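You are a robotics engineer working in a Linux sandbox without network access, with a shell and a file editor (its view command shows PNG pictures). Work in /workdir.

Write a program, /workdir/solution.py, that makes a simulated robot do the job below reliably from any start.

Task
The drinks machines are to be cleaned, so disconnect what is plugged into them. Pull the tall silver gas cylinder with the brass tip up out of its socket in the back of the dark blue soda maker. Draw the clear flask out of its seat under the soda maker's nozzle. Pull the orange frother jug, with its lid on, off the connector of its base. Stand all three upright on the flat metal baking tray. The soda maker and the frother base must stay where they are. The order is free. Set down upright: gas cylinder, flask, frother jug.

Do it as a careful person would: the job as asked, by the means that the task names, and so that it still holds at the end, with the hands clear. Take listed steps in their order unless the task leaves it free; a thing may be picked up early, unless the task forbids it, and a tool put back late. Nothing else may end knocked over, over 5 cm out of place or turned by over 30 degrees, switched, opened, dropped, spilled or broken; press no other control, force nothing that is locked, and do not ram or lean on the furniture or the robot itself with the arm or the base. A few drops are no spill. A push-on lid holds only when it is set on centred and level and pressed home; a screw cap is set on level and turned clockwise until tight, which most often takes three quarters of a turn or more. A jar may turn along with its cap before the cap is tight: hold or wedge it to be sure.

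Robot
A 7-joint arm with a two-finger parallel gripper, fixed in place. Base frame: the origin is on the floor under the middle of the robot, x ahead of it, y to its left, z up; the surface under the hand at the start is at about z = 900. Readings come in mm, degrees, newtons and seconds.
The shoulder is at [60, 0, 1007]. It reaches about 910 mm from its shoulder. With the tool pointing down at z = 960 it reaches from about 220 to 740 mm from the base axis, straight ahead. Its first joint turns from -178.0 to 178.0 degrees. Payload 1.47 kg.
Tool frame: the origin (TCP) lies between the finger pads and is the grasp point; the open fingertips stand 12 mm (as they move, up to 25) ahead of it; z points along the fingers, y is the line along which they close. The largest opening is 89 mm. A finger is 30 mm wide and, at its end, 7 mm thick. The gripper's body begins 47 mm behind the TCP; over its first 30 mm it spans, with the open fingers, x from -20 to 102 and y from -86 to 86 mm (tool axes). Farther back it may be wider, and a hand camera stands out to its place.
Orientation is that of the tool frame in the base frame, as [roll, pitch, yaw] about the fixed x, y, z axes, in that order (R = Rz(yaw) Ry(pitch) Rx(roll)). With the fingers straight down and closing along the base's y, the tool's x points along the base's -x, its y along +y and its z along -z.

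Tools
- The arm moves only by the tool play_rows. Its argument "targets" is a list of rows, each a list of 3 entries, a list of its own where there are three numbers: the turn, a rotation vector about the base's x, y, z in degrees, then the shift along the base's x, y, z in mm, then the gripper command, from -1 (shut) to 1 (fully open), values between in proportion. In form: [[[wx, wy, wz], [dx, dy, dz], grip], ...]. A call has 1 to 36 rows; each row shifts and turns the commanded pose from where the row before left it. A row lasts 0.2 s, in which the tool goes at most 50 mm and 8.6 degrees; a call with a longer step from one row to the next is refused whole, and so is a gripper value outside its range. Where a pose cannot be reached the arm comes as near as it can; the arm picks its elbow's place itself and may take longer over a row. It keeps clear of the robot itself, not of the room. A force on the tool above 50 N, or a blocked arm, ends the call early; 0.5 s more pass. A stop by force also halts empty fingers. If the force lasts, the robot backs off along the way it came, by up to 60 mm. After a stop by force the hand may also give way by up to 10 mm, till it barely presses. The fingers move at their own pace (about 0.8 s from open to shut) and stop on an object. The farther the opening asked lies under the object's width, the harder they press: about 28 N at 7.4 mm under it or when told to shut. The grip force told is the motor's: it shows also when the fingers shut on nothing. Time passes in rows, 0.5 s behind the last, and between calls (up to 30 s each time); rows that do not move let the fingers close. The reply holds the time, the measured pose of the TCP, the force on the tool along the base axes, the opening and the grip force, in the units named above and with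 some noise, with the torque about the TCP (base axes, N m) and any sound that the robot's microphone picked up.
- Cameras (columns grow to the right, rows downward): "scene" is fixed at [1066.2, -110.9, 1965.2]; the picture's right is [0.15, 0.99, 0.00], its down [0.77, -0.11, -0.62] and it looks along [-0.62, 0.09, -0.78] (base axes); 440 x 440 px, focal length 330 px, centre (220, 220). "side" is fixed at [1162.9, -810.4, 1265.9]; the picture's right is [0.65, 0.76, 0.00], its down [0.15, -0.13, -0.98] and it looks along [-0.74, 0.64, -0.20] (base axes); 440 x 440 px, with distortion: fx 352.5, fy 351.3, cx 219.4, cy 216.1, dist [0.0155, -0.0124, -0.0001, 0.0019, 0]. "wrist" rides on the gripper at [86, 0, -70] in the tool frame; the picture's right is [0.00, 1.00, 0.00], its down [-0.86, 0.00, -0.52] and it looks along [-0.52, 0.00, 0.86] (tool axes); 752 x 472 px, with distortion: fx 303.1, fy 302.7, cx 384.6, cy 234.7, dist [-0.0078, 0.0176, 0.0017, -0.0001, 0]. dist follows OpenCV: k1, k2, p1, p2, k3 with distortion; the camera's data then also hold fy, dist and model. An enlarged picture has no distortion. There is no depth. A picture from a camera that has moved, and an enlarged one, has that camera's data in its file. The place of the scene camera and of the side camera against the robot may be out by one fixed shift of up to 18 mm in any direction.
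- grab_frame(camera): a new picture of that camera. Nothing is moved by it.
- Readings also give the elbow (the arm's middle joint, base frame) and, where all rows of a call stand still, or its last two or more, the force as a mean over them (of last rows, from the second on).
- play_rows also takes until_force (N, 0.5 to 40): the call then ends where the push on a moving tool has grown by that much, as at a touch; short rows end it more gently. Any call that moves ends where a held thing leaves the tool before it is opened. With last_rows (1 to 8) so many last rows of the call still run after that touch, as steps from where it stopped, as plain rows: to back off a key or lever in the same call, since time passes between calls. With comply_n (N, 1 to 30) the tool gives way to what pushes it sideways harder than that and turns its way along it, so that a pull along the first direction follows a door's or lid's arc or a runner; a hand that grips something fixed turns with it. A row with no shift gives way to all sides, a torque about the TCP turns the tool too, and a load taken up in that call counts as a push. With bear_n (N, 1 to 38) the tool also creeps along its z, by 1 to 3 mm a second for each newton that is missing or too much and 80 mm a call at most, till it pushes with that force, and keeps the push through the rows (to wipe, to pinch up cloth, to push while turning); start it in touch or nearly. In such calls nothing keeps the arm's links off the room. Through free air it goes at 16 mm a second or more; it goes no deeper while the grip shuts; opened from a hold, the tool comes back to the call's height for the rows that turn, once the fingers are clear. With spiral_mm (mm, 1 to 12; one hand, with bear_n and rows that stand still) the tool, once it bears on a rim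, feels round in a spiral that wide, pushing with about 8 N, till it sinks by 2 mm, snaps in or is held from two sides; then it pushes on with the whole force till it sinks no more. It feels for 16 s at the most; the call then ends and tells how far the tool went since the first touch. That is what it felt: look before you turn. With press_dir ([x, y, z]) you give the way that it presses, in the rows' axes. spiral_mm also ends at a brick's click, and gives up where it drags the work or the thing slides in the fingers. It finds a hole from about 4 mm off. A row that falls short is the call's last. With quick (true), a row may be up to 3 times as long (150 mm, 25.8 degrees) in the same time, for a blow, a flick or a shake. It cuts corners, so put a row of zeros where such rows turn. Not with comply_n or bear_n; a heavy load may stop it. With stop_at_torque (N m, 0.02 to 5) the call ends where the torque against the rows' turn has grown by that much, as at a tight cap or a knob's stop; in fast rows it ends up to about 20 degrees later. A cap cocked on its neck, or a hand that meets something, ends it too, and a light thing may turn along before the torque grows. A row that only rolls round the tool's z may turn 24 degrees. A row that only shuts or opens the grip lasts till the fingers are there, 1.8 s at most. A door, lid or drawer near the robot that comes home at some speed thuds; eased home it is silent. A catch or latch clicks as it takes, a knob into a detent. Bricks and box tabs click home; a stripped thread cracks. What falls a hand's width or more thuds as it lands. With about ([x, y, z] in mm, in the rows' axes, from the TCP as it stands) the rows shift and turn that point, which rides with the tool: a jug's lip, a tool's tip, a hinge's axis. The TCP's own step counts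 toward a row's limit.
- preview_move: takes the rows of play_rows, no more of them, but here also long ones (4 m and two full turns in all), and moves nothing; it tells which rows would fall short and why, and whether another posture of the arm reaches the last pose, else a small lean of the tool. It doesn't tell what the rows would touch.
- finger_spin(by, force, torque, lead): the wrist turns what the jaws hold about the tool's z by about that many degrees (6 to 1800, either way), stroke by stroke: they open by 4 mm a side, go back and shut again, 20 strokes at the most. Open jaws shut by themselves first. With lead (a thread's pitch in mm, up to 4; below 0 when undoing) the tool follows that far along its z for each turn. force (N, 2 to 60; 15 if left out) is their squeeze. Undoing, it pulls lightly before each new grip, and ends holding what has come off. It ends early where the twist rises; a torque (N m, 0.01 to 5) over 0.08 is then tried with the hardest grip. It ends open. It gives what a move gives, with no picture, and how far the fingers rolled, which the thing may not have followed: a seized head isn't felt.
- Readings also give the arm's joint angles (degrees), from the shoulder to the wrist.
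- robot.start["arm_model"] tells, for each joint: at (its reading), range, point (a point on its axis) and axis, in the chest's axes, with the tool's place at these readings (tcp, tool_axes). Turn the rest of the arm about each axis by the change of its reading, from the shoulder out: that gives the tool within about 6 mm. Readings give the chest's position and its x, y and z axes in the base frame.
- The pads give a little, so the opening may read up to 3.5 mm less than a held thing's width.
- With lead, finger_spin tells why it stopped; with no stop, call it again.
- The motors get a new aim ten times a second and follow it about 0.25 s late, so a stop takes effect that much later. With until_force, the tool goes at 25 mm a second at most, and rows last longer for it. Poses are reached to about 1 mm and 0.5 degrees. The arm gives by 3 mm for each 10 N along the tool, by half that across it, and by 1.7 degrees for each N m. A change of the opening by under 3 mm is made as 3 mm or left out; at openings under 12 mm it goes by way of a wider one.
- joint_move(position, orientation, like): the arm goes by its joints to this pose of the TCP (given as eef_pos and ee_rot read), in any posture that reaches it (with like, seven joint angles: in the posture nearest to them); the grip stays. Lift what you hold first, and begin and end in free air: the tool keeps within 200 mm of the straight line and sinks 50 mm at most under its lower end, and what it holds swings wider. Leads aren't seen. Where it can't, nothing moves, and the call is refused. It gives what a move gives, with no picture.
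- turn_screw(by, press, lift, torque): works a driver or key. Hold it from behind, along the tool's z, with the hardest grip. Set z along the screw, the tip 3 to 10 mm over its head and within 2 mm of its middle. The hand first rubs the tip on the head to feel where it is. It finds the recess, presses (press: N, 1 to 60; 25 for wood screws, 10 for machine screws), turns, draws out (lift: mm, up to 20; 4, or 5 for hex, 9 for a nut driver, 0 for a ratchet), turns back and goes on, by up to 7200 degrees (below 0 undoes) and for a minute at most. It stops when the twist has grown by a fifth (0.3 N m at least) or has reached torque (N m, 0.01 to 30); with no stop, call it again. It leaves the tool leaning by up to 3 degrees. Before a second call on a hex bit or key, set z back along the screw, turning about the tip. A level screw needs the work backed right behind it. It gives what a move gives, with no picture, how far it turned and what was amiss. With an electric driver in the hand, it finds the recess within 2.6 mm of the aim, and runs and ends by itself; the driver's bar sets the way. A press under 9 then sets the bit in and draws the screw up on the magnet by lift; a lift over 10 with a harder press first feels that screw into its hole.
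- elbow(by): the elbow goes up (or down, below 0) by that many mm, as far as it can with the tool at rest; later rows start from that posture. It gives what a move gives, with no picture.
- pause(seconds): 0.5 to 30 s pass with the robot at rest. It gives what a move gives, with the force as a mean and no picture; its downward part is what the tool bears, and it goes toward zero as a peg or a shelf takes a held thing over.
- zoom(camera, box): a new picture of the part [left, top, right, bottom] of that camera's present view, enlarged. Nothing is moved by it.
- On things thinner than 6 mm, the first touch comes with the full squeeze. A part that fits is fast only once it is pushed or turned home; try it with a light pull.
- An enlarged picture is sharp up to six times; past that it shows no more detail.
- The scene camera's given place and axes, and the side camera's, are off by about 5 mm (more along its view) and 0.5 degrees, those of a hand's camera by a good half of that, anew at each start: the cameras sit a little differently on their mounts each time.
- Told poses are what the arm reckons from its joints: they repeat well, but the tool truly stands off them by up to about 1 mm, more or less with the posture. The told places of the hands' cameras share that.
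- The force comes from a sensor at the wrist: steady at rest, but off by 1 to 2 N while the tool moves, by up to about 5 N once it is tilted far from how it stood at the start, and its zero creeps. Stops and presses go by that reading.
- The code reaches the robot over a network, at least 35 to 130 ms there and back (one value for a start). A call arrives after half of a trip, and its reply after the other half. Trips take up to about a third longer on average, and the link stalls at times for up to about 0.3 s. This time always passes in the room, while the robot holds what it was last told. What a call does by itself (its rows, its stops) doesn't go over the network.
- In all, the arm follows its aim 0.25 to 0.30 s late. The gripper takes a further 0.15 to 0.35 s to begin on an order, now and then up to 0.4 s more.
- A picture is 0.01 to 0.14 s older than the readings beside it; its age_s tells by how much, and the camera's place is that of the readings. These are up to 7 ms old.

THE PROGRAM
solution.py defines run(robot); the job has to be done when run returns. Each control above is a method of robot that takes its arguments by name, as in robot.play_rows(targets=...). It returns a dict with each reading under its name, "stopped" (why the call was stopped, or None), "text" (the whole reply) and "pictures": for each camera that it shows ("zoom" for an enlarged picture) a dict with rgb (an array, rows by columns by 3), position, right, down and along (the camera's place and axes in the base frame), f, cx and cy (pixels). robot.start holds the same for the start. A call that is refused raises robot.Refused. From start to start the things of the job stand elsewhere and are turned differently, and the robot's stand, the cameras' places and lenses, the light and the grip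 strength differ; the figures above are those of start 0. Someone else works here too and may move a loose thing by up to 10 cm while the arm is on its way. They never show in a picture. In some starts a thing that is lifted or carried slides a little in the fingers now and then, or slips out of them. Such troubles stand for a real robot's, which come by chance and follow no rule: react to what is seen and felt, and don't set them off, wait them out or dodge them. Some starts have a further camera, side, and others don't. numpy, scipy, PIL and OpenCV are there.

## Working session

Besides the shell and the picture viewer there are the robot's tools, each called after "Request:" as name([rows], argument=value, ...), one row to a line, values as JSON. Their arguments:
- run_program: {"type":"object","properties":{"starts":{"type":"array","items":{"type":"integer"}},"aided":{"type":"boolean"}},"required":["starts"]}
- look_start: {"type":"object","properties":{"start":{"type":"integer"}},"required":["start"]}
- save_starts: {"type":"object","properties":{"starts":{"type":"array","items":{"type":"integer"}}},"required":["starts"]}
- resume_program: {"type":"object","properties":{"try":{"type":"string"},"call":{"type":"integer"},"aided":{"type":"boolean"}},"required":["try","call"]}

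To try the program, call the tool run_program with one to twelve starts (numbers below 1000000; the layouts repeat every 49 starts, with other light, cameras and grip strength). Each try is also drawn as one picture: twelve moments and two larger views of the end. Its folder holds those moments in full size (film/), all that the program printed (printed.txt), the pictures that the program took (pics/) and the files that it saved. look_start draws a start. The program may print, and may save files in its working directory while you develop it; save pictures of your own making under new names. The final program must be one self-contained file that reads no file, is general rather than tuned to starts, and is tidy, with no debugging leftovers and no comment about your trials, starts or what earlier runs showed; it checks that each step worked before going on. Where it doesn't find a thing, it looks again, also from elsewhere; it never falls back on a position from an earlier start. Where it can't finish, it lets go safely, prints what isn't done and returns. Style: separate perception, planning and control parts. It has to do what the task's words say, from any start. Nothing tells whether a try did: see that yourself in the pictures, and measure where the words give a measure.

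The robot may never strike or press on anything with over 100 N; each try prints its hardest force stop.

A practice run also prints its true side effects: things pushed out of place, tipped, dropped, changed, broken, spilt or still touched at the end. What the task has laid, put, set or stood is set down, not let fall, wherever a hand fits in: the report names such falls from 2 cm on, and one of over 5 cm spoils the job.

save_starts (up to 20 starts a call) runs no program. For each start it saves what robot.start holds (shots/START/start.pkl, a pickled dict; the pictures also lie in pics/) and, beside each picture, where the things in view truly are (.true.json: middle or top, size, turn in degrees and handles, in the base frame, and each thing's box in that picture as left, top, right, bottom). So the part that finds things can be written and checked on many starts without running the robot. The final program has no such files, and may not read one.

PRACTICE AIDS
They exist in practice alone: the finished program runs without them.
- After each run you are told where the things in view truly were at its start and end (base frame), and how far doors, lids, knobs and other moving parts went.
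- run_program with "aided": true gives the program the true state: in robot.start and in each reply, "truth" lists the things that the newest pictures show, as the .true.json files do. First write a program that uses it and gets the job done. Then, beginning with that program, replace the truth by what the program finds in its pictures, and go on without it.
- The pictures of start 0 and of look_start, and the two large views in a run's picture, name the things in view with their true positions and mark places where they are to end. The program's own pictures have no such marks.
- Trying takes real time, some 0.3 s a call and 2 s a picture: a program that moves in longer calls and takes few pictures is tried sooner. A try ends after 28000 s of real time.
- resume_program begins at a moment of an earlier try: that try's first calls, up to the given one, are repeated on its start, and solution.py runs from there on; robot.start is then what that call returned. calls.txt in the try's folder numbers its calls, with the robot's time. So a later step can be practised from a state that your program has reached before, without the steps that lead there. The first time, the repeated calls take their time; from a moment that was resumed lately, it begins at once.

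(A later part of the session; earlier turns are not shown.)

```bash
cd /workdir && sed -n 1,400p dev/src/c_plan.py
```

```text
# =============================================================================
# Planning
# =============================================================================

# Capsules (link, one end, other end, radius) of the arm standing straight up, from the shoulder.
ARM_CAPSULES = [
    (0, (0, 0, -240), (0, 0, -70), 52), (1, (0, 0, 0), (0, 80, 0), 51),
    (2, (0, 85, 0), (0, 85, 105), 49), (2, (0, 45, 108), (0, 0, 110), 49),
    (2, (0, 0, 165), (0, 0, 165), 48), (3, (15, 0, 215), (15, 0, 215), 50),
    (3, (45, 10, 285), (52, -25, 293), 51), (4, (52, -72, 293), (-25, -72, 390), 49),
    (4, (-25, -35, 392), (-25, 0, 395), 51), (5, (-25, 0, 445), (-25, 0, 495), 45),
    (5, (-25, -35, 540), (-25, -56, 635), 44), (6, (-25, 10, 635), (-25, -20, 635), 48),
    (6, (-65, 0, 632), (-105, 0, 625), 50), (6, (-60, 0, 675), (-101, 0, 675), 45),
    (6, (-101, 0, 715), (-101, 0, 715), 43)]
ELBOW_STRAIGHT = 28.0
CAMERA_PLACE, CAMERA_DIP = np.array([86.0, 0.0, -70.0]), 28.0
STOP_COST = 15.0
MARGIN, LEG_MARGIN = 17.0, 9.0


def prism(x, y, yaw, half_x, half_y, radius, foot, top):
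    """An upright box with rounded corners; with no half sizes, a round post."""
    return np.array([x, y, np.radians(yaw), half_x, half_y, radius, foot, top], float)


ROBOT_STAND = [prism(25, 42, 0, 155, 180, 0, 0, 750), prism(-100, 170, 0, 0, 0, 65, 0, 1520),
               prism(-100, 168, 0, 85, 100, 20, 1470, 1630), prism(-1350, 0, 0, 1000, 2000, 0, 0, 2500)]


# Things that aren't looked for are taken to fill these blocks: low at the counter's front, higher farther off and at its ends.
CLUTTER = [prism(1230, 0, 0, 1000, 2000, 0, 0, TABLE + 65), prism(1760, 0, 0, 1000, 2000, 0, 0, TABLE + 180),
           prism(1230, 1610, 0, 1000, 1000, 0, 0, TABLE + 160), prism(1050, -1620, 0, 1000, 1000, 0, 0, TABLE + 130)]


def prisms_of(things):
    """Prisms that stand for the parts of the things."""
    found = []
    for thing in things:
        for part in SHAPES[thing.name]:
            if isinstance(part, Box):
                pieces = [(part.u, (-max(part.half_widths), max(part.half_widths)), 0, part.z)]
            elif isinstance(part, Round):
                rings = np.vstack([np.linspace(a, b, 1 + int(abs(a[1] - b[1]) // 6), endpoint=False)
                                   for a, b in zip(part.profile, part.profile[1:])] + [part.profile[-1]])
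                pieces = [((part.u, part.u), (part.v, part.v), (r0 + r1) / 2, (z0, z1))
                          for (z0, r0), (z1, r1) in zip(rings, rings[1:])]
            else:
                ends = np.linspace(part.start, part.end, 2 + int(abs(part.end[2] - part.start[2]) // 80))
                pieces = [(u, v, part.radius, (min(z) - part.radius, max(z) + part.radius))
                          for u, v, z in map(zip, ends, ends[1:])]
            for u, v, radius, z in pieces:
                x, y, _ = thing.place([np.mean(u), np.mean(v), 0])
                found.append(prism(x, y, thing.yaw, np.ptp(u) / 2, np.ptp(v) / 2, radius, *(thing.foot + np.array(z))))
    return found


def load_spheres(thing, pos, rot):
    """Rows of (x, y, z, radius) in the tool frame that stand for a thing held with the tool at this pose."""
    rows = []
    for part in SHAPES[thing.name]:
        if isinstance(part, Rod):
            rows += [(*end, part.radius + 2) for end in (part.start, part.end)]
        else:
            heights, radii = np.array(part.profile, float).T
            for z in np.arange(heights[0] + 11, heights[-1], 22):
                radius = np.interp(z, heights, radii) + 1.5
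                rows.append((part.u, part.v, np.clip(z, radius - 4, heights[-1] - radius + 8), radius))
    rows = np.array(rows, float)
    return np.column_stack([(thing.place(rows[:, :3]) - pos) @ rot, rows[:, 3]])


def tool_axes(azimuth, pitch, camera_up=True):
    """Fingers along `azimuth`, dipped by `pitch`, closing along a level line."""
    z = np.cos(np.radians(pitch)) * heading(azimuth) - np.sin(np.radians(pitch)) * UP
    y = heading(azimuth + (-90 if camera_up else 90))
    return np.column_stack([np.cross(y, z), y, z])


def prism_distance(points, prisms):
    """Signed distance of points (..., 3) to each prism: (..., len(prisms))."""
    return paired_distance(points[..., None, :].astype(np.float32), np.asarray(prisms, np.float32))


def paired_distance(points, prisms):
    x, y, yaw, half_x, half_y, radius, foot, top = (prisms[..., k] for k in range(8))
    dx, dy, z, cos, sin = points[..., 0] - x, points[..., 1] - y, points[..., 2], np.cos(yaw), np.sin(yaw)
    level = corner_distance(np.abs(dx * cos + dy * sin) - half_x, np.abs(dy * cos - dx * sin) - half_y)
    return corner_distance(level - radius, np.maximum(z - top, foot - z))


def corner_distance(a, b):
    return np.sqrt(np.maximum(a, 0) ** 2 + np.maximum(b, 0) ** 2) + np.minimum(np.maximum(a, b), 0)


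def hand_spheres(opening):
    """Rows of (x, y, z, radius) in the tool frame: palm, camera, the box opposite it, and the fingers."""
    half = opening / 2
    swing = np.arcsin((half - 9) / 55)
    joint, bend = 55 * np.cos(swing) - 91, np.arcsin(35.5 / 55) - swing
    knuckle = (35 + 42.5 * np.cos(bend) - 20 * np.sin(bend), 42.5 * np.sin(bend) + 20 * np.cos(bend) - 91)
    spheres = [(0, 0, -88, 30), (91, 0, -86, 22), (70, 0, -103, 11), (50, 0, -116, 11), (0, -45, -170, 14)]
    for s in (-1, 1):
        spheres += [(0, s * 26, -88, 30), (0, s * 12, -128, 40), (-44, s * 7, -96, 17), (-44, s * 7, -114, 17)]
        spheres += [(x, s * y, -59, 15) for x in (-10, 10) for y in (6, 18, 30, 40)]
        spheres += [(x, s * (half + 3.5), joint + 56, 4.5) for x in (-11, 0, 11)]
        spheres += [(x, s * (half + 7), joint + z, 7.5) for x in (-9, 9) for z in (43, 27)]
        spheres += [(0, s * (half + 11), joint + 13, 11), (0, s * (half + 26), joint, 11), (0, s * knuckle[0], knuckle[1], 12)]
    return np.array(spheres, float)


class Arm:
    """Kinematics for batches of postures (rows of seven joint angles in degrees)."""

    LEVER = 300.0

    def __init__(self, start):
        model = start["arm_model"]
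        chest, rot, shift = np.array(start["chest position"]), np.eye(3), np.zeros(3)
        points, axes = [], []
        for point, axis, angle in zip(model["point"], model["axis"], model["at"]):
            points.append(rot @ point + shift)
            axes.append(rot @ axis / np.linalg.norm(axis))
            undo = turn(-angle * axes[-1])
            rot, shift = undo @ rot, undo @ (shift - points[-1]) + points[-1]
        self.points, self.axes = np.array(points) + chest, np.array(axes)
        self.tcp = rot @ model["tcp"] + shift + chest
        self.tcp_axes = Rotation.from_matrix(rot @ np.array(model["tool_axes"]).T).as_matrix()
        self.low, self.high = (np.array(model["range"], float) + [10, -10]).T
        self.low[3] = ELBOW_STRAIGHT
        self.twists = np.zeros((7, 4, 4))
        self.twists[:, :3, :3] = [np.cross(np.eye(3), axis) for axis in self.axes]
        self.twists[:, :3, 3] = np.cross(self.points, self.axes)
        self.twists2 = self.twists @ self.twists
        links, spheres = [], []
        for link, a, b, radius in ARM_CAPSULES:
            for centre in np.linspace(a, b, int(np.ceil(np.linalg.norm(np.subtract(a, b)) / 45)) + 1):
                links.append(link)
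                spheres.append([*(centre + self.points[0]), radius])
        self.sphere_links, self.spheres = np.array(links), np.array(spheres)

    def links(self, q):
        """Turn and shift of every link from where it lies in the upright posture."""
        angle = np.radians(np.atleast_2d(q)).T[:, :, None, None]
        frames = np.empty((8, angle.shape[1], 4, 4))
        frames[0] = np.eye(4)
        frames[1:] = np.eye(4) + np.sin(angle) * self.twists[:, None] + (1 - np.cos(angle)) * self.twists2[:, None]
        for j in range(2, 8):
            frames[j] = frames[j - 1] @ frames[j]
        return frames[..., :3, :3].swapaxes(0, 1), frames[..., :3, 3].swapaxes(0, 1)

    def tool(self, q, links=None):
        rot, shift = links or self.links(q)
        return rot[:, 7] @ self.tcp + shift[:, 7], rot[:, 7] @ self.tcp_axes

    def pose(self, q):
        (pos,), (rot,) = self.tool(q)
        return pos, rot

    def _jacobian(self, links, point):
        """Shift of a point (mm) and turn (mm at LEVER) for a radian of each joint: (n, 7, 6)."""
        rot, shift = links
        spin, pivot = np.einsum("njab,kjb->knja", rot[:, :7], (self.axes, self.points))
        lever, ahead, behind = point[:, None] - pivot - shift[:, :7], [1, 2, 0], [2, 0, 1]
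        swing = spin[..., ahead] * lever[..., behind] - spin[..., behind] * lever[..., ahead]
        return np.concatenate([swing, spin * self.LEVER], axis=2)

    def solve(self, seeds, pos, rot, steps=3):
        """The postures that the least joint motion from the seeds leads to, and which of them reach the pose."""
        q = np.array(seeds, float).reshape(-1, 7)
        for step in range(steps + 1):
            links = self.links(q)
            at, axes = self.tool(q, links)
            error = np.hstack([pos - at, np.radians(turn_between(axes, rot)) * self.LEVER])
            miss = np.linalg.norm(error, axis=1)
            if step == steps or miss.max() < 0.1:
                return q, miss < 0.5
            jac, damping = self._jacobian(links, at), (10 + 2 * miss)[:, None, None] * np.eye(6)
            move = np.degrees(jac @ np.linalg.solve(jac.transpose(0, 2, 1) @ jac + damping, error[..., None]))[..., 0]
            move *= np.minimum(1, 30 / (np.abs(move).max(axis=1, keepdims=True) + 1e-9))
            q = np.clip(q + move, self.low, self.high)

    def play(self, q):
        """How far the postures are from the nearest limit kept to, in degrees."""
        return np.minimum(q - self.low, self.high - q).min(axis=1)

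    def bulk(self, q, hand):
        """Rows of (x, y, z, radius): the spheres of the arm and the hand in one posture."""
        (rot,), (shift,) = self.links(q)
        pos, axes = self.pose(q)
        centres = (rot[self.sphere_links] @ self.spheres[:, :3, None])[..., 0] + shift[self.sphere_links]
        return np.column_stack([np.vstack([centres, hand[:, :3] @ axes.T + pos]), np.r_[self.spheres[:, 3], hand[:, 3]]])

    def stretch(self, pos, rot):
        """The least distance from the shoulder to the wrist with the tool at these places."""
        offset = self.tcp - self.points[5]
        along, to_axis = offset[2], np.linalg.norm(offset[:2])
        way = pos - along * rot[:, 2] - self.points[0]
        ahead = way @ rot[:, 2]
        return np.hypot(ahead, np.sqrt(np.maximum((way ** 2).sum(axis=-1) - ahead ** 2, 0)) - to_axis)

    def elbow(self, q):
        """The elbow's height, the joint motion that lifts it with the tool at rest, and mm gained per degree."""
        rot, shift = links = self.links(q)
        elbow = rot[:, 3] @ self.points[3] + shift[:, 3]
        free = np.linalg.svd(self._jacobian(links, self.tool(q, links)[0]))[0][:, :, 6]
        gain = np.radians((self._jacobian(links, elbow)[:, :3, 2] * free[:, :3]).sum(axis=1))
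        return elbow[:, 2], free * np.sign(gain)[:, None], np.abs(gain)


def move_length(moves):
    """Size of moves (rows of shift, turn and elbow rise) in mm, a degree counting as four."""
    return np.maximum(np.linalg.norm(moves[..., :3], axis=-1), 4 * np.linalg.norm(moves[..., 3:6], axis=-1))


def move_between(pos, rot, to_pos, to_rot):
    spin = turn_between(rot, to_rot)
    return np.concatenate([to_pos - pos, spin, np.zeros_like(spin[..., :1])], axis=-1)


def shift_by(vector):
    return np.r_[vector, np.zeros(4)]


class Space:
    """Clearance of the arm from itself and from obstacles, and of the hand (spheres in the tool frame) from its own.

    `slack` lets the hand come that much nearer than the arm, for the work close to the machines.
    """

    CLUSTER = 8

    def __init__(self, arm, arm_obstacles, hand_obstacles, hand, slack=0.0):
        self.arm = arm
        parts = [arm.spheres[arm.sphere_links == link] for link in range(7)]
        parts.append(np.column_stack([hand[:, :3] @ arm.tcp_axes.T + arm.tcp, hand[:, 3] - slack]))
        clusters = [(link, cluster) for link, part in enumerate(parts) for cluster in self._clusters(part)]
        self.links, spheres = np.array([link for link, _ in clusters]), np.array([cluster for _, cluster in clusters])
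        self.centres, self.radii = spheres[..., :3].astype(np.float32), spheres[..., 3].astype(np.float32)
        self.spread = (np.linalg.norm(self.centres - self.centres[:, :1], axis=2) + self.radii).max(axis=1) - self.radii[:, 0]
        self.prisms = np.array([*arm_obstacles, *hand_obstacles, *ROBOT_STAND], np.float32)
        is_hand, index = self.links[:, None] == 7, np.arange(len(self.prisms))
        for_hand, for_all = index >= len(arm_obstacles), index >= len(index) - len(ROBOT_STAND)
        self.meetings = np.nonzero((self.links[:, None] >= 2) & ((is_hand == for_hand) | for_all))
        self.pairs = np.nonzero(self.links[:, None] - self.links >= 4 - is_hand)

    def _clusters(self, spheres):
        """Equal groups of spheres that lie close together, each with a central one first."""
        if len(spheres) > self.CLUSTER:
            ordered = spheres[np.argsort(spheres[:, np.ptp(spheres[:, :3], axis=0).argmax()], kind="stable")]
            cut = self.CLUSTER * int(np.ceil(len(spheres) / self.CLUSTER) // 2)
            return self._clusters(ordered[:cut]) + self._clusters(ordered[cut:])
        spans = (np.linalg.norm(spheres[:, None, :3] - spheres[:, :3], axis=2) + spheres[:, 3]).max(axis=1) - spheres[:, 3]
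        return [np.resize(spheres[np.argsort(spans)], (self.CLUSTER, 4))]

    def clearance(self, q):
        """The least gap at each posture. A cluster is gone through only where its first sphere comes near that gap."""
        rot, shift = (part[:, self.links].astype(np.float32) for part in self.arm.links(q))
        centres, radii = self.centres @ rot.swapaxes(2, 3) + shift[:, :, None], self.radii
        (cluster, obstacle), (a, b) = self.meetings, self.pairs
        outer = paired_distance(centres[:, cluster, 0], self.prisms[obstacle]) - radii[cluster, 0]
        inner = np.linalg.norm(centres[:, a, 0] - centres[:, b, 0], axis=2) - radii[a, 0] - radii[b, 0]
        room = np.minimum(outer.min(axis=1), inner.min(axis=1))
        i, k = np.nonzero(outer - self.spread[cluster] < room[:, None])
        gaps = paired_distance(centres[i, cluster[k]], self.prisms[obstacle[k], None]) - radii[cluster[k]]
        np.minimum.at(room, i, gaps.min(axis=1))
        i, k = np.nonzero(inner - self.spread[a] - self.spread[b] < room[:, None])
        a, b = a[k], b[k]
        gaps = np.linalg.norm(centres[i, a, :, None] - centres[i, b, None], axis=3) - radii[a, :, None] - radii[b, None]
        np.minimum.at(room, i, gaps.min(axis=(1, 2)))
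        return room

    def sweep(self, q, moves, margin, leeway=0.0):
        """Predicts straight tool moves and elbow swings from postures, as far as each keeps its margin.

        Gives the postures reached, the part of each move that is made, and a cost that grows with joint
        travel and tightness. A move that begins inside the margin may not come any closer. `leeway`, in mm
        and degrees, eases the margin and the joints' limits.
        """
        q, moves = np.array(q, float).reshape(-1, 7), np.reshape(moves, (-1, 7))
        pos, rot = self.arm.tool(q)
        stride, rise = 1 / np.ceil(move_length(moves) / 14 + 1e-6), moves[:, 6]
        done, cost, room = np.zeros(len(q)), np.zeros(len(q)), self.clearance(q)
        live = np.arange(len(q))
        while len(live):
            seeds, good, swung = q[live], np.ones(len(live), bool), rise[live] != 0
            if swung.any():
                which = live[swung]
                _, way, gain = self.arm.elbow(q[which])
                stride[which] = np.minimum(7 * gain / np.abs(rise[which]), 1 - done[which])
                seeds[swung] += way * (stride[which] * rise[which] / (gain + 1e-9))[:, None]
                good[swung] = gain > 0.2 / (1 + leeway / 3)
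            part = moves[live] * (done[live] + stride[live])[:, None]
            new, solved = self.arm.solve(seeds, pos[live] + part[:, :3], turn(part[:, 3:6]) @ rot[live])
            travel, new_room, play = np.abs(new - q[live]).max(axis=1), self.clearance(new), self.arm.play(new)
            good &= solved & (travel < 9 + leeway) & (new_room >= np.minimum(margin - leeway, room[live] - 0.05))
            good &= play >= np.minimum(-leeway, self.arm.play(q[live]))
            tight = np.maximum(0, [(50 - new_room) / 20, (17 - new_room) / 2, (8 - play) / 4, travel / 2 - 2.5])
            live = live[good]
            q[live], room[live] = new[good], new_room[good]
            cost[live] += ((1 + travel / 3) * (1 + (tight ** 2).sum(axis=0)))[good]
            done[live] += stride[live]
            live = live[done[live] < 0.9999]
        return q, done.round(3), cost

    def follow(self, q, legs, margin, leeway=0.0):
        """End postures and costs of making moves (n, legs, 7) in turn from n postures; the cost is infinite where one fails."""
        q, total = np.array(q, float).reshape(-1, 7), np.zeros(len(legs))
        for leg in np.swapaxes(legs, 0, 1):
            live = np.isfinite(total) & leg.any(axis=1)
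            if live.any():
                q[live], part, cost = self.sweep(q[live], leg[live], margin, leeway)
                total[live] += np.where(part == 1, cost, np.inf)
        return q, total


class Tree:
    """Postures that predicted moves lead to from a set of roots."""

    WEIGHT = np.array([1.0, 1.0, 0.7, 0.8, 0.5, 0.5, 0.35])

    def __init__(self, roots, costs):
        self.postures, self.costs = np.array(roots, float), np.array(costs, float)
        self.roots, self.paths = list(range(len(roots))), [[] for _ in roots]

    def nearest(self, q):
        """For each posture the node that is near and cheap, and its distance."""
        gaps = np.linalg.norm((q[:, None] - self.postures) * self.WEIGHT, axis=2)
        nodes = np.argmin(gaps + 0.1 * self.costs, axis=1)
        return nodes, gaps[np.arange(len(q)), nodes]

    def grow(self, space, nodes, moves, margin):
        """Adds the places that the moves get to, and gives the new nodes."""
        q, part, cost = space.sweep(self.postures[nodes], moves, margin)
        moves = moves * part[:, None]
        kept = np.nonzero((move_length(moves) > 25) | (np.abs(moves[:, 6]) > 6))[0]
        self.paths += [self.paths[nodes[i]] + [moves[i]] for i in kept]
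        self.roots += [self.roots[nodes[i]] for i in kept]
        self.costs = np.r_[self.costs, self.costs[nodes[kept]] + cost[kept] + STOP_COST]
        self.postures = np.vstack([self.postures, q[kept]])
        return np.arange(len(self.paths) - len(kept), len(self.paths))


class Router:
    """Finds straight tool moves and elbow swings to one of several goals, with two trees grown toward each other.

    The goal's legs must be possible from where the way ends; `leg_space` judges the arm's part in them.
    """

    BATCH = 48

    def __init__(self, space, leg_space, rng, upright=False):
        self.arm, self.space, self.leg_space, self.rng, self.upright = space.arm, space, leg_space, rng, upright

    def judge(self, start, paths, goals):
        """The cost of each path (a list of moves) with its goal's legs; infinite where one can't be made."""
        moves = np.zeros((len(paths), max(map(len, paths)), 7))
        for row, path in zip(moves, paths):
            row[:len(path)] = np.reshape(path, (-1, 7))
        q, cost = self.space.follow(np.tile(start, (len(paths), 1)), moves, MARGIN)
        cost += [goal.cost + STOP_COST * len(path) for goal, path in zip(goals, paths)]
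        made = np.nonzero(np.isfinite(cost))[0]
        if len(made):
            cost[made] += 0.5 * self.leg_space.follow(q[made], np.array([goals[i].legs for i in made]), LEG_MARGIN)[1]
        return cost

    def _wander(self, tree, other):
        """Grows a tree toward random postures, most of them on the way to the other tree."""
        count, rng = self.BATCH, self.rng
        here = tree.postures[rng.integers(len(tree.postures), size=count)]
        mix = rng.uniform(0.2, 1, (count, 1))
        targets = (1 - mix) * here + mix * other.postures[other.nearest(here)[0]]
        targets += rng.normal(0, 60, (count, 7)) * rng.random((count, 1))
        targets[::5] = rng.uniform(self.arm.low, self.arm.high, targets[::5].shape)
        nodes, gaps = tree.nearest(np.clip(targets, self.arm.low, self.arm.high))
        q = tree.postures[nodes]
        step = (targets - q) * np.minimum(1, rng.uniform(30, 100, count) / (gaps + 1))[:, None]
        moves = move_between(*self.arm.tool(q), *self.arm.tool(q + step))
        if self.upright:
            moves[:, 3:5] = 0
        swings = moves[1::6]
        swings[:] = 0
        swings[:, 6] = rng.uniform(-150, 150, len(swings))
        return tree.grow(self.space, nodes, moves, MARGIN + 6)

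    def _join(self, ahead, behind, a, b):
        """Whole paths through those pairs of nodes that a move and an elbow swing link: (path, root of behind)."""
        there = behind.postures[b]
        moves = move_between(*self.arm.tool(ahead.postures[a]), *self.arm.tool(there))
        q, part, _ = self.space.sweep(ahead.postures[a], moves, MARGIN)
        swings = np.zeros_like(moves)
        swings[:, 6] = (self.arm.elbow(there)[0] - self.arm.elbow(q)[0]) * (part == 1)
        swung, made, _ = self.space.sweep(q, swings, MARGIN)
        joins = []
        for i in np.nonzero(part == 1)[0]:
            rest = [-move for move in behind.paths[b[i]][::-1]]
            for posture, swing in ((q[i], []), (swung[i], [swings[i] * made[i]])):
                if np.abs(posture - there[i]).max() < 45 and all(abs(s[6]) > 6 for s in swing):
                    joins.append((ahead.paths[a[i]] + [moves[i]] + swing + rest, behind.roots[b[i]]))
        return joins
```

```bash
cd /workdir && sed -n 400,810p dev/src/c_plan.py
```

```text
    def _vary(self, start, path):
        """The path with a stop or a swing left out, or with its stops shifted a little."""
        rng, stops = self.rng, [[*self.arm.pose(start), 0.0]]
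        for move in path:
            if move[6]:
                stops[-1][2] += move[6]
            else:
                stops.append([stops[-1][0] + move[:3], turn(move[3:6]) @ stops[-1][1], 0.0])
        if len(stops) > 2 and rng.random() < 0.6:
            first = rng.integers(1, len(stops) - 1)
            del stops[first:min(first + rng.geometric(0.6), len(stops) - 1)]
        size = rng.random() ** 2
        for i, stop in enumerate(stops):
            stop[2] *= rng.choice([0, 1, rng.uniform(0.6, 1.4)], p=[0.2, 0.6, 0.2])
            if 0 < i < len(stops) - 1 and rng.random() < 0.5:
                stop[0] = stop[0] + rng.normal(0, 50 * size, 3)
                stop[1] = turn(rng.normal(0, 18 * size, 3) * (UP if self.upright else 1)) @ stop[1]
        path = []
        for stop, after in zip(stops, stops[1:] + [None]):
            path += [np.r_[np.zeros(6), stop[2]]] if abs(stop[2]) > 6 else []
            path += [move_between(*stop[:2], *after[:2])] if after else []
        return path

    def _polish(self, start, path, goal, cost):
        idle = 0
        for _ in range(14):
            if idle == 2 or len(path) == 1:
                break
            paths = [self._vary(start, path) for _ in range(self.BATCH)]
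            costs = self.judge(start, paths, [goal] * len(paths))
            idle = 0 if costs.min() < cost - 8 else idle + 1
            if costs.min() < cost:
                path, cost = paths[np.argmin(costs)], costs.min()
        return path, cost

    def route(self, start, goals, rounds=50):
        """The goal chosen, the moves to it and their cost, or None."""
        if not goals:
            return None
        behind = Tree([goal.posture for goal in goals], [goal.cost + goal.leg_cost for goal in goals])
        ahead, best, spare = Tree([start], [0.0]), (np.inf, None, None), 2
        a, b = np.zeros(self.BATCH, int), self.rng.integers(len(goals), size=self.BATCH)
        for _ in range(rounds):
            joins = self._join(ahead, behind, a, b)
            if joins:
                costs = self.judge(start, [path for path, _ in joins], [goals[root] for _, root in joins])
                path, root = joins[np.argmin(costs)]
                best = min(best, (costs.min(), path, goals[root]), key=lambda way: way[0])
            if np.isfinite(best[0]):
                spare -= 1
                if spare < 0 or len(best[1]) == 1:
                    break
            new_a, new_b = self._wander(ahead, behind), self._wander(behind, ahead)
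            a = np.r_[0, new_a, ahead.nearest(behind.postures[new_b])[0]]
            b = np.r_[behind.nearest(ahead.postures[np.r_[0, new_a]])[0], new_b]
        return (best[2], *self._polish(start, best[1], best[2], best[0])) if np.isfinite(best[0]) else None


# A pose to work at: the fingers' opening there, the hold, the thing as it then stands, how much this choice is disliked,
# and how far the thing leans away from the fingers while it hangs free.
Work = namedtuple("Work", "pos rot opening hold thing cost lean", defaults=[0.0])
# A posture in free room, the legs from it in to the work and out again, and their costs.
Goal = namedtuple("Goal", "posture legs cost leg_cost work")
# One half of a visit: the hand with its load (at the work, and in free room), the things about, and its first move off the work.
Side = namedtuple("Side", "hand free_hand things first")
# A pose on the way; with a rise, a swing of the elbow at that pose.
Stop = namedtuple("Stop", "pos rot rise")
# The stops through free room and those of the legs, the work, the last posture and the cost.
Plan = namedtuple("Plan", "way legs work end cost")
LEGS_IN = 3


def stops_of(pos, rot, moves):
    stops = []
    for move in moves:
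        pos, rot = pos + move[:3], turn(move[3:6]) @ rot
        stops.append(Stop(pos, rot, move[6]))
    return stops


def moves_through(pos, rot, stops):
    moves = np.zeros((len(stops), 7))
    for move, stop in zip(moves, stops):
        if stop.rise:
            move[6] = stop.rise
        else:
            move[:], pos, rot = move_between(pos, rot, stop.pos, stop.rot), stop.pos, stop.rot
    return moves


def following(pose, before, now):
    """A stop or work that was planned for a thing at one place, for the thing at another."""
    return pose._replace(pos=now.place(before.local(pose.pos)), rot=turn(UP * (now.yaw - before.yaw)) @ pose.rot)


class Planner:
    """Turns poses to work at into goals, with the low and tight moves that lead in to them and out again."""

    SLACK, BATCH, FAILED, PATIENCE = 8.0, 64, 1e4, 3
    WAY_SPREAD = ((30, 30, 0, 0, 0, 12, 0), (30, 30, 20, 0, 0, 10, 0))

    def __init__(self, arm, rng):
        self.arm, self.rng = arm, rng
        self.variety, self.blocks, self.good_ways = 1.0, [], deque(maxlen=16)

    def free_space(self, things, hand):
        obstacles = prisms_of(things) + self.blocks + CLUTTER
        return Space(self.arm, obstacles, obstacles, hand)

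    def leg_space(self, things, hand, for_hand=True):
        obstacles = prisms_of(things) + self.blocks
        return Space(self.arm, obstacles + CLUTTER[:1], obstacles if for_hand else [], hand, self.SLACK)

    def postures(self, poses, space, margin, seeds=30):
        """Random postures that reach the poses with room to spare, the pose of each, and its room."""
        which = np.repeat(np.arange(len(poses)), seeds)
        pos, rot = (np.array([pose[k] for pose in poses])[which] for k in (0, 1))
        q, good = self.arm.solve(self.rng.uniform(self.arm.low, self.arm.high, (len(which), 7)), pos, rot, 25)
        good &= self.arm.play(q) > 0
        q, which = q[good], which[good]
        room = np.concatenate([space.clearance(part) for part in np.array_split(q, 1 + len(q) // 200)])
        return q[room > margin], which[room > margin], room[room > margin]

    def looks(self, target, distances, blind, things, hand, shunned):
        """Goals from which the hand camera has a free view of the target, not along a blind bearing nor from a shunned place."""
        others = [thing for thing in things if np.linalg.norm((thing.origin - target)[:2]) > 135]
        rng, obstacles, poses = self.rng, prisms_of(others) + ROBOT_STAND, []
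        for azimuth in bearing(target - self.arm.points[0]) + rng.uniform(-75, 75, 500):
            if any(abs(wrapped(azimuth - along)) < 45 for along in blind):
                continue
            dip, camera_up, distance = rng.uniform(25, 70), rng.random() < 0.6, rng.uniform(*distances)
            rot = tool_axes(azimuth, dip + CAMERA_DIP * (-1 if camera_up else 1), camera_up)
            eye = target - distance * rot @ [-np.sin(np.radians(CAMERA_DIP)), 0, np.cos(np.radians(CAMERA_DIP))]
            pos = eye - rot @ CAMERA_PLACE
            if (self.arm.stretch(pos, rot) < 630 and all(np.linalg.norm(eye - place) > 120 for place in shunned)
                    and prism_distance(np.linspace(eye, target, 20)[:-3], obstacles).min() > 40):
                poses.append((pos, rot, 0.3 * (distance - distances[0])))
        if not poses:
            return []
        q, which, room = self.postures(poses[:90], self.free_space(things, hand), MARGIN + 20, 8)
        return [Goal(posture, np.zeros((0, 7)), poses[i][2] + 2 * max(0, 70 - free), 0, None)
                for posture, i, free in zip(q, which, room)]

    def escape(self, q, space):
        """The shift that gains the most room from a tight place."""
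        ways = self.rng.normal(size=(150, 3))
        ways *= 15 / np.linalg.norm(ways, axis=1, keepdims=True)
        postures, rooms = np.tile(q, (len(ways), 1)), []
        for _ in range(5):
            postures = space.sweep(postures, np.pad(ways, ((0, 0), (0, 4))), np.inf)[0]
            rooms.append(space.clearance(postures))
        best = np.argmax(np.sum(rooms, axis=0))
        return self.arm.pose(postures[best])[0] - self.arm.pose(q)[0]

    def random_ways(self, q, hand):
        """For each posture a level move and a steep one that takes the hand up above the clutter: (n, 2, 7)."""
        rng, count, (pos, rot) = self.rng, len(q), self.arm.tool(q)
        ways, inward = np.zeros((count, 2, 7)), bearing(self.arm.points[0] - pos)
        backward = rng.random(count) < 0.4
        way = np.where(backward, bearing(-rot[:, :, 2]) + rng.normal(0, 25, count), inward + rng.uniform(-150, 150, count))
        reach = rng.uniform(20, 180, count) * (rng.random(count) < 0.7)
        to_radial = wrapped(inward + 180 - bearing(rot[:, :, 2])) * (np.abs(rot[:, 2, 2]) < 0.8)
        lowest = (pos[:, None, 2] + rot[:, 2] @ hand[:, :3].T - hand[:, 3]).min(axis=1)
        rise = np.maximum(0, CLUTTER[0][7] + MARGIN + rng.uniform(8, 130, count) - lowest)
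        drift = rise * rng.uniform(0, 1.2, count) * (rng.random(count) < 0.7)
        ways[:, 0, :3] = heading(way) * reach[:, None]
        ways[:, 0, 5] = np.clip(to_radial * rng.uniform(-0.3, 0.8, count), -reach / 2, reach / 2) * (rng.random(count) < 0.7)
        ways[:, 1, :3] = heading(inward + rng.normal(0, 45, count)) * drift[:, None] + UP * rise[:, None]
        ways[:, 1, 5] = np.clip(to_radial * rng.uniform(-0.2, 0.6, count), -rise / 2, rise / 2) * (rng.random(count) < 0.6)
        return ways

    def ways_out(self, q, side):
        """From each posture a way to free room: its legs (n, 3, 7), end posture and cost, which is infinite where none is found.

        After the side's first move random ways are tried, then, as long as that helps, ways near those that did best.
        """
        rng, space, free = self.rng, self.leg_space(side.things, side.hand), self.free_space(side.things, side.free_hand)
        legs, costs = np.zeros((len(q), 3, 7)), np.full(len(q), np.inf)
        legs[:, 0, :3] = side.first
        off, first_costs = space.follow(q, legs[:, :1], LEG_MARGIN)
        able, ends, tried, idle = np.nonzero(np.isfinite(first_costs))[0], off.copy(), [], 0
        which = rng.choice(able, self.BATCH if len(able) else 0)
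        ways = self.random_ways(off[which], side.free_hand)
        ways[:len(self.good_ways)] = np.reshape(self.good_ways, (-1, 2, 7))[:len(ways)]
        while len(able) and idle <= self.variety and len(tried) < 8 * self.BATCH:
            middle, level_part, level_cost = space.sweep(off[which], ways[:, 0], LEG_MARGIN + 1)
            end, steep_part, steep_cost = space.sweep(middle, ways[:, 1], LEG_MARGIN + 1)
            made = ways * np.column_stack([level_part, steep_part])[..., None]
            reach, drift = np.linalg.norm(made[..., :2], axis=2).T
            lack = MARGIN + 3 - free.clearance(end)
            scores = np.where(lack > 0, self.FAILED + 5 * lack - reach, level_cost + steep_cost + 0.3 * reach + 0.1 * drift)
            for i, way, posture, score in zip(which, made, end, scores):
                if score < min(costs[i], self.FAILED / 2):
                    legs[i, 1:], ends[i], costs[i] = way, posture, score
            if scores.min() < 60:
                break
            idle += bool(tried) and scores.min() > tried[0][0] - 10
            tried = sorted(tried + list(zip(scores, which, ways)), key=lambda entry: entry[0])
            _, which, ways = map(np.array, zip(*(tried[k] for k in rng.integers(6, size=self.BATCH))))
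            which = np.where(rng.random(self.BATCH) < 0.3, rng.choice(able, self.BATCH), which)
            ways += rng.normal(0, self.WAY_SPREAD, ways.shape) * rng.random((self.BATCH, 2, 1))
        if np.isfinite(costs).any():
            self.good_ways.append(legs[np.argmin(costs), 1:])
        return legs, ends, costs

    def visits(self, works, sides, things, wanted=7):
        """Goals at the best of the works; `sides` gives a work's way in (backward) and its way out."""
        works = sorted(works, key=lambda work: work.cost + self.variety * self.rng.uniform(0, 60))[:120]
        if not works:
            return []
        q, which, room = self.postures(works, self.leg_space(things, hand_spheres(40), for_hand=False), LEG_MARGIN + 1, 40)
        order = {i: works[i].cost + 6 * max(0, 40 - room[which == i].max()) + self.variety * self.rng.uniform(0, 30)
                 for i in set(which)}
        goals, served = [], 0
        for i in (sorted(order, key=order.get) * 2)[:45]:
            mine = q[which == i][np.argsort(-np.minimum(room[which == i], 30), kind="stable")[:8]]
            way_in, way_out = sides(works[i])
            legs_out, _, cost_out = self.ways_out(mine, way_out)
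            made = np.isfinite(cost_out)
            if not made.any():
                continue
            legs_in, starts, cost_in = self.ways_out(mine[made], way_in)
            for start, a, b, cost in zip(starts, legs_in, legs_out[made], cost_in + cost_out[made]):
                if np.isfinite(cost):
                    goals.append(Goal(start, np.vstack([-a[::-1], b]), works[i].cost + 0.2 * cost, 0.3 * cost, works[i]))
            served += np.isfinite(cost_in).any()
            if served == wanted:
                break
        return goals

    def plan(self, q, goals, things, hand, upright=False):
        """The way from a posture to the best of the goals, or None."""
        router = Router(self.free_space(things, hand), self.leg_space(things, hand, for_hand=False), self.rng, upright)
        found = router.route(q, goals)
        if not found:
            return None
        goal, moves, cost = found
        stops = stops_of(*self.arm.pose(q), [*moves, *goal.legs])
        end = router.space.follow(q, np.array([[*moves, *goal.legs]]), -np.inf)[0][0]
        return Plan(stops[:len(moves)], stops[len(moves):], goal.work, end, cost)

    def still_free(self, q, plan, things, hand):
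        """Whether the rest of a plan can be made from this posture, with a little leeway on the margins."""
        moves = moves_through(*self.arm.pose(q), plan.way + plan.legs)[None]
        q, way_cost = self.free_space(things, hand).follow(q, moves[:, :len(plan.way)], MARGIN, 5)
        leg_cost = self.leg_space(things, hand, for_hand=False).follow(q, moves[:, len(plan.way):], LEG_MARGIN, 4)[1]
        return np.isfinite(way_cost + leg_cost)[0]

    def picks(self, q, thing, hold, others):
        """Plans, each with another grasp, to take a thing by a hold and bring it out into free room."""
        things, works = others + [thing], grasps(self.arm, thing, hold, others, self.blocks)
        goals = self.visits(works, lambda work: (open_side(work, things), lifting_side(work, others)), others)
        while plan := self.plan(q, goals, things, hand_spheres(max(fit[1] for fit in hold.fits))):
            yield plan
            goals = [goal for goal in goals if goal.work is not plan.work]

    def carry(self, q, grasp, tray, others):
        """A plan to stand the held thing on the tray, keeping it upright all the way."""
        works = [work for spot, cost in tray_spots(self.arm, tray, grasp.thing, others)
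                 for work in settings(self.arm, grasp, spot, cost, prisms_of(others) + self.blocks)]
        goals = self.visits(works, lambda work: (lowering_side(work, others), open_side(work, others + [work.thing])), others)
        return self.plan(q, goals, others, loaded_hand(grasp), upright=True)

    def transfer(self, q, thing, tray, others):
        """Plans to pick a thing up and to carry it to the tray: the best of a few, by the safest hold that allows any."""
        for hold, _ in product(HOLDS[thing.name], range(self.PATIENCE)):
            pairs = [(pick, carry) for pick in islice(self.picks(q, thing, hold, others), 3)
                     if (carry := self.carry(pick.end, pick.work, tray, others))]
            if pairs:
                return min(pairs, key=lambda pair: pair[0].cost + 2 * pair[1].cost)
        return None


def hand_room(hand, places, rot, obstacles):
    """The least clearance of the hand's spheres with the tool at any of these places."""
    centres = hand[:, :3] @ rot.T + np.reshape(places, (-1, 1, 3))
    return (prism_distance(centres, obstacles).min(axis=2) - hand[:, 3]).min()


# A way to hold a thing: the point in its frame and its width there, how far the fingers must draw back to be clear of it,
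# how far it may slide down in them, the azimuths of the fingers in its frame, their pitches with the camera up and with it
# down (the best first), and fits: how far the point lies ahead of the TCP, the opening, and how much that is disliked.
Hold = namedtuple("Hold", "point width back sag azimuths pitches_up pitches_down fits")
ALL_ROUND = range(0, 360, 5)
ACROSS_THE_HANDLE = [side * (90 + skew) for skew in np.arange(-5, 31, 2.5) for side in (-1, 1)]
JUG_HANDLE = Hold((81.5, 0, 78), width=12, back=42, sag=30, azimuths=ACROSS_THE_HANDLE,
                  pitches_up=(34, 32, 36, 40), pitches_down=(), fits=((0, 24, 0), (4, 26, 45), (8, 28, 100), (13, 28, 180)))
FLASK_BODY = Hold((0, 0, 100), width=79, back=40, sag=55, azimuths=ALL_ROUND,
                  pitches_up=(10, 14, 5), pitches_down=(20, 15), fits=((0, 88.5, 0), (4, 88.5, 60), (8, 88.5, 130)))
FLASK_NECK = Hold((0, 0, 203), width=42, back=32, sag=25, azimuths=ALL_ROUND,
                  pitches_up=(0, 5, -5, 10), pitches_down=(5, 15, 22), fits=((7, 62, 0), (13, 54, 20)))
CYLINDER_BODY = Hold((0, 0, 150), width=60, back=40, sag=105, azimuths=ALL_ROUND,
                     pitches_up=(15, 8, 22, 0, -10), pitches_down=(20, 10, 0, 30), fits=((4, 76, 0), (9, 70, 20)))
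CYLINDER_TIP = Hold((0, 0, 288), width=23, back=35, sag=30, azimuths=ALL_ROUND,
                    pitches_up=(20, 35, 5, 50, 65, 80), pitches_down=(20, 35, 5, 50, 65, 80), fits=((6, 44, 0), (15, 34, 20)))
# The holds of each thing, those that bear the most sliding first.
HOLDS = {"frother jug": [JUG_HANDLE, JUG_HANDLE._replace(pitches_up=(20, 27, 45, 50), pitches_down=(30, 40, 50))],
         "flask": [FLASK_BODY, FLASK_BODY._replace(point=(0, 0, 116), sag=40), FLASK_NECK],
         "gas cylinder": [CYLINDER_BODY, CYLINDER_BODY._replace(point=(0, 0, 195), sag=60), CYLINDER_TIP]}
HOVER = 20.0
# The lift that frees each thing from its seat, and about what it weighs.
LIFTS = {"frother jug": 25, "flask": 20, "gas cylinder": 62}
WEIGHTS = {"frother jug": 4.0, "flask": 1.3, "gas cylinder": 9.5}


def grasps(arm, thing, hold, others, blocks):
    """The poses from which the open hand fits round the thing, and the shut one can lift it."""
    fixed, own, shut, works = prisms_of(others) + blocks, prisms_of([thing]), hand_spheres(hold.width), []
    tilts = [(pitch, camera_up, 8 * rank + 40 * (not camera_up))
             for camera_up, pitches in ((True, hold.pitches_up), (False, hold.pitches_down))
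             for rank, pitch in enumerate(pitches)]
    for ahead, opening, cost in hold.fits:
        hand = hand_spheres(opening)
        for azimuth, (pitch, camera_up, dislike) in product(hold.azimuths, tilts):
            rot = tool_axes(thing.yaw + azimuth, pitch, camera_up)
            pos = thing.place(hold.point) - ahead * rot[:, 2]
            stretch = arm.stretch(pos, rot)
            if stretch < 647:
                room = hand_room(hand, [pos - back * rot[:, 2] for back in (0, 10, 20, 35)], rot, fixed + own)
                lifted = hand_room(shut, [pos + LIFTS[thing.name] * UP], rot, fixed)
                lever = abs(hold.point[0] * np.cos(np.radians(azimuth)))
                if room > 1.2 and lifted > 2.5:
                    works.append(Work(pos, rot, opening, hold, thing,
                                      cost + dislike + 2 * lever + 12 * max(0, 10 - min(room, lifted)) + max(0, stretch - 600)))
    return works


def hanging(work):
    return Leaning(work.thing, work.thing.place(work.hold.point), heading(bearing(work.rot[:, 2])), work.lean)


def loaded_hand(work, sagged=True):
    """The spheres of the hand and its load, with or without room for the load to slide down."""
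    load = load_spheres(hanging(work), work.pos, work.rot)
    slid = [load[0] - np.r_[share * work.hold.sag * work.rot[2], 0] for share in (0.5, 1) if sagged]
    righted = [load_spheres(work.thing, work.pos, work.rot)] if work.lean else []
    return np.vstack([hand_spheres(work.hold.width), load, *slid, *righted])


def righting(work):
    """Shifts of the tool from the work's pose, from where its load first touches down till that has rolled upright on its rim."""
    ahead, leans = heading(bearing(work.rot[:, 2])), np.linspace(work.lean, 0, 1 + int(np.ceil(abs(work.lean) / 12)))
    lever = work.thing.place(work.hold.point) - work.thing.origin - np.sign(work.lean) * foot_radius(work.thing) * ahead
    return turn(leans[:, None] * np.cross(UP, ahead)) @ lever - lever


def open_side(work, things):
    hand = hand_spheres(work.opening)
    return Side(hand, hand, things, -work.hold.back * work.rot[:, 2])


def lifting_side(work, others):
    return Side(loaded_hand(work, sagged=False), loaded_hand(work), others, UP * LIFTS[work.thing.name])


def lowering_side(work, others):
    return Side(loaded_hand(work), loaded_hand(work), others, righting(work)[0] + UP * (work.hold.sag + HOVER))


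# From the frother base: the socket rail that it is plugged into, and room for what stands behind and beside the machines.
ROUND_THE_FROTHER = [prism(-175, 412, 0, 31, 500, 0, 0, TABLE + 114), prism(455, 480, 0, 300, 500, 53, 0, TABLE + 145),
                     prism(610, 275, 0, 300, 500, 125, 0, TABLE + 170), prism(360, 665, 0, 500, 500, 0, 0, TABLE + 160),
                     prism(430, -830, 0, 300, 300, 0, 0, TABLE + 100), prism(560, -300, 0, 300, 300, 0, 0, TABLE + 130)]


def far_corner(arm, tray):
    """The signs of the tray's own axes that lead away from the robot."""
    return -np.sign(tray.local(arm.points[0])[:2])


def surroundings(arm, things, sought=()):
    """Blocks that bound the clearings in which the hand may go low, and cover the counter while a tall thing is unfound."""
    unfound = [thing for thing in sought if thing.name not in things and thing.name not in SEATS]
    blocks = [prism(1290, 0, 0, 1000, 2000, 0, 0, max(part[7] for part in prisms_of(unfound)))] if unfound else []
    if tray := things.get("tray"):
        u, v = far_corner(arm, tray) * (TRAY_HALF + 330)
        blocks += [prism(*tray.place([u, 0, 0])[:2], tray.yaw, 300, 600, 0, 0, TABLE + 110),
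                   prism(*tray.place([0, v, 0])[:2], tray.yaw, 600, 300, 0, 0, TABLE + 35)]
    if base := things.get("frother base"):
        blocks += [block + prism(base.x, base.y, 0, 0, 0, 0, 0, 0) for block in ROUND_THE_FROTHER]
    return blocks


def floor_left(tray, thing):
    """How far the foot of a thing is from the edge of the tray's floor, across and along the tray."""
    return TRAY_HALF - np.abs(tray.local(thing.origin)[:2]) - foot_radius(thing)


def tray_spots(arm, tray, thing, others):
    """Places on the tray with their costs. It is filled from its far end, which is kept for the bulky jug."""
    standing = [other for other in others if other.name in HOLDS and floor_left(tray, other).min() > 0]
    rank = 0 if thing.name == "frother jug" else 1 + sum(other.name != "frother jug" for other in standing)
    slot = far_corner(arm, tray) * ((-20, 112), (25, -12), (-50, -105))[rank]
    half = floor_left(tray, replace(thing, x=tray.x, y=tray.y)) - 22
    for local in half * np.array(list(product(np.linspace(-1, 1, 5), np.linspace(-1, 1, 9)))):
        spot = tray.place([*local, TRAY_FLOOR])
        crowding = sum(3 * max(0, 135 - np.linalg.norm(other.origin - spot)) for other in standing)
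        yield spot, np.linalg.norm(local - slot) + crowding


def settings(arm, grasp, spot, cost, obstacles):
    """The poses at which the held thing stands on the spot, turned any way."""
    hand, works = loaded_hand(grasp), []
    for spin in range(-180, 180, 10):
        thing = grasp.thing.moved(spot - grasp.thing.origin, spin)
        pos, rot = following(grasp, grasp.thing, thing)[:2]
        stretch = arm.stretch(pos, rot)
        if stretch < 635 and (room := hand_room(hand, [pos, pos + grasp.hold.sag * UP], rot, obstacles)) > 12:
            works.append(grasp._replace(pos=pos, rot=rot, thing=thing, cost=cost + 3 * max(0, 40 - room) + max(0, stretch - 580)))
    return works
```

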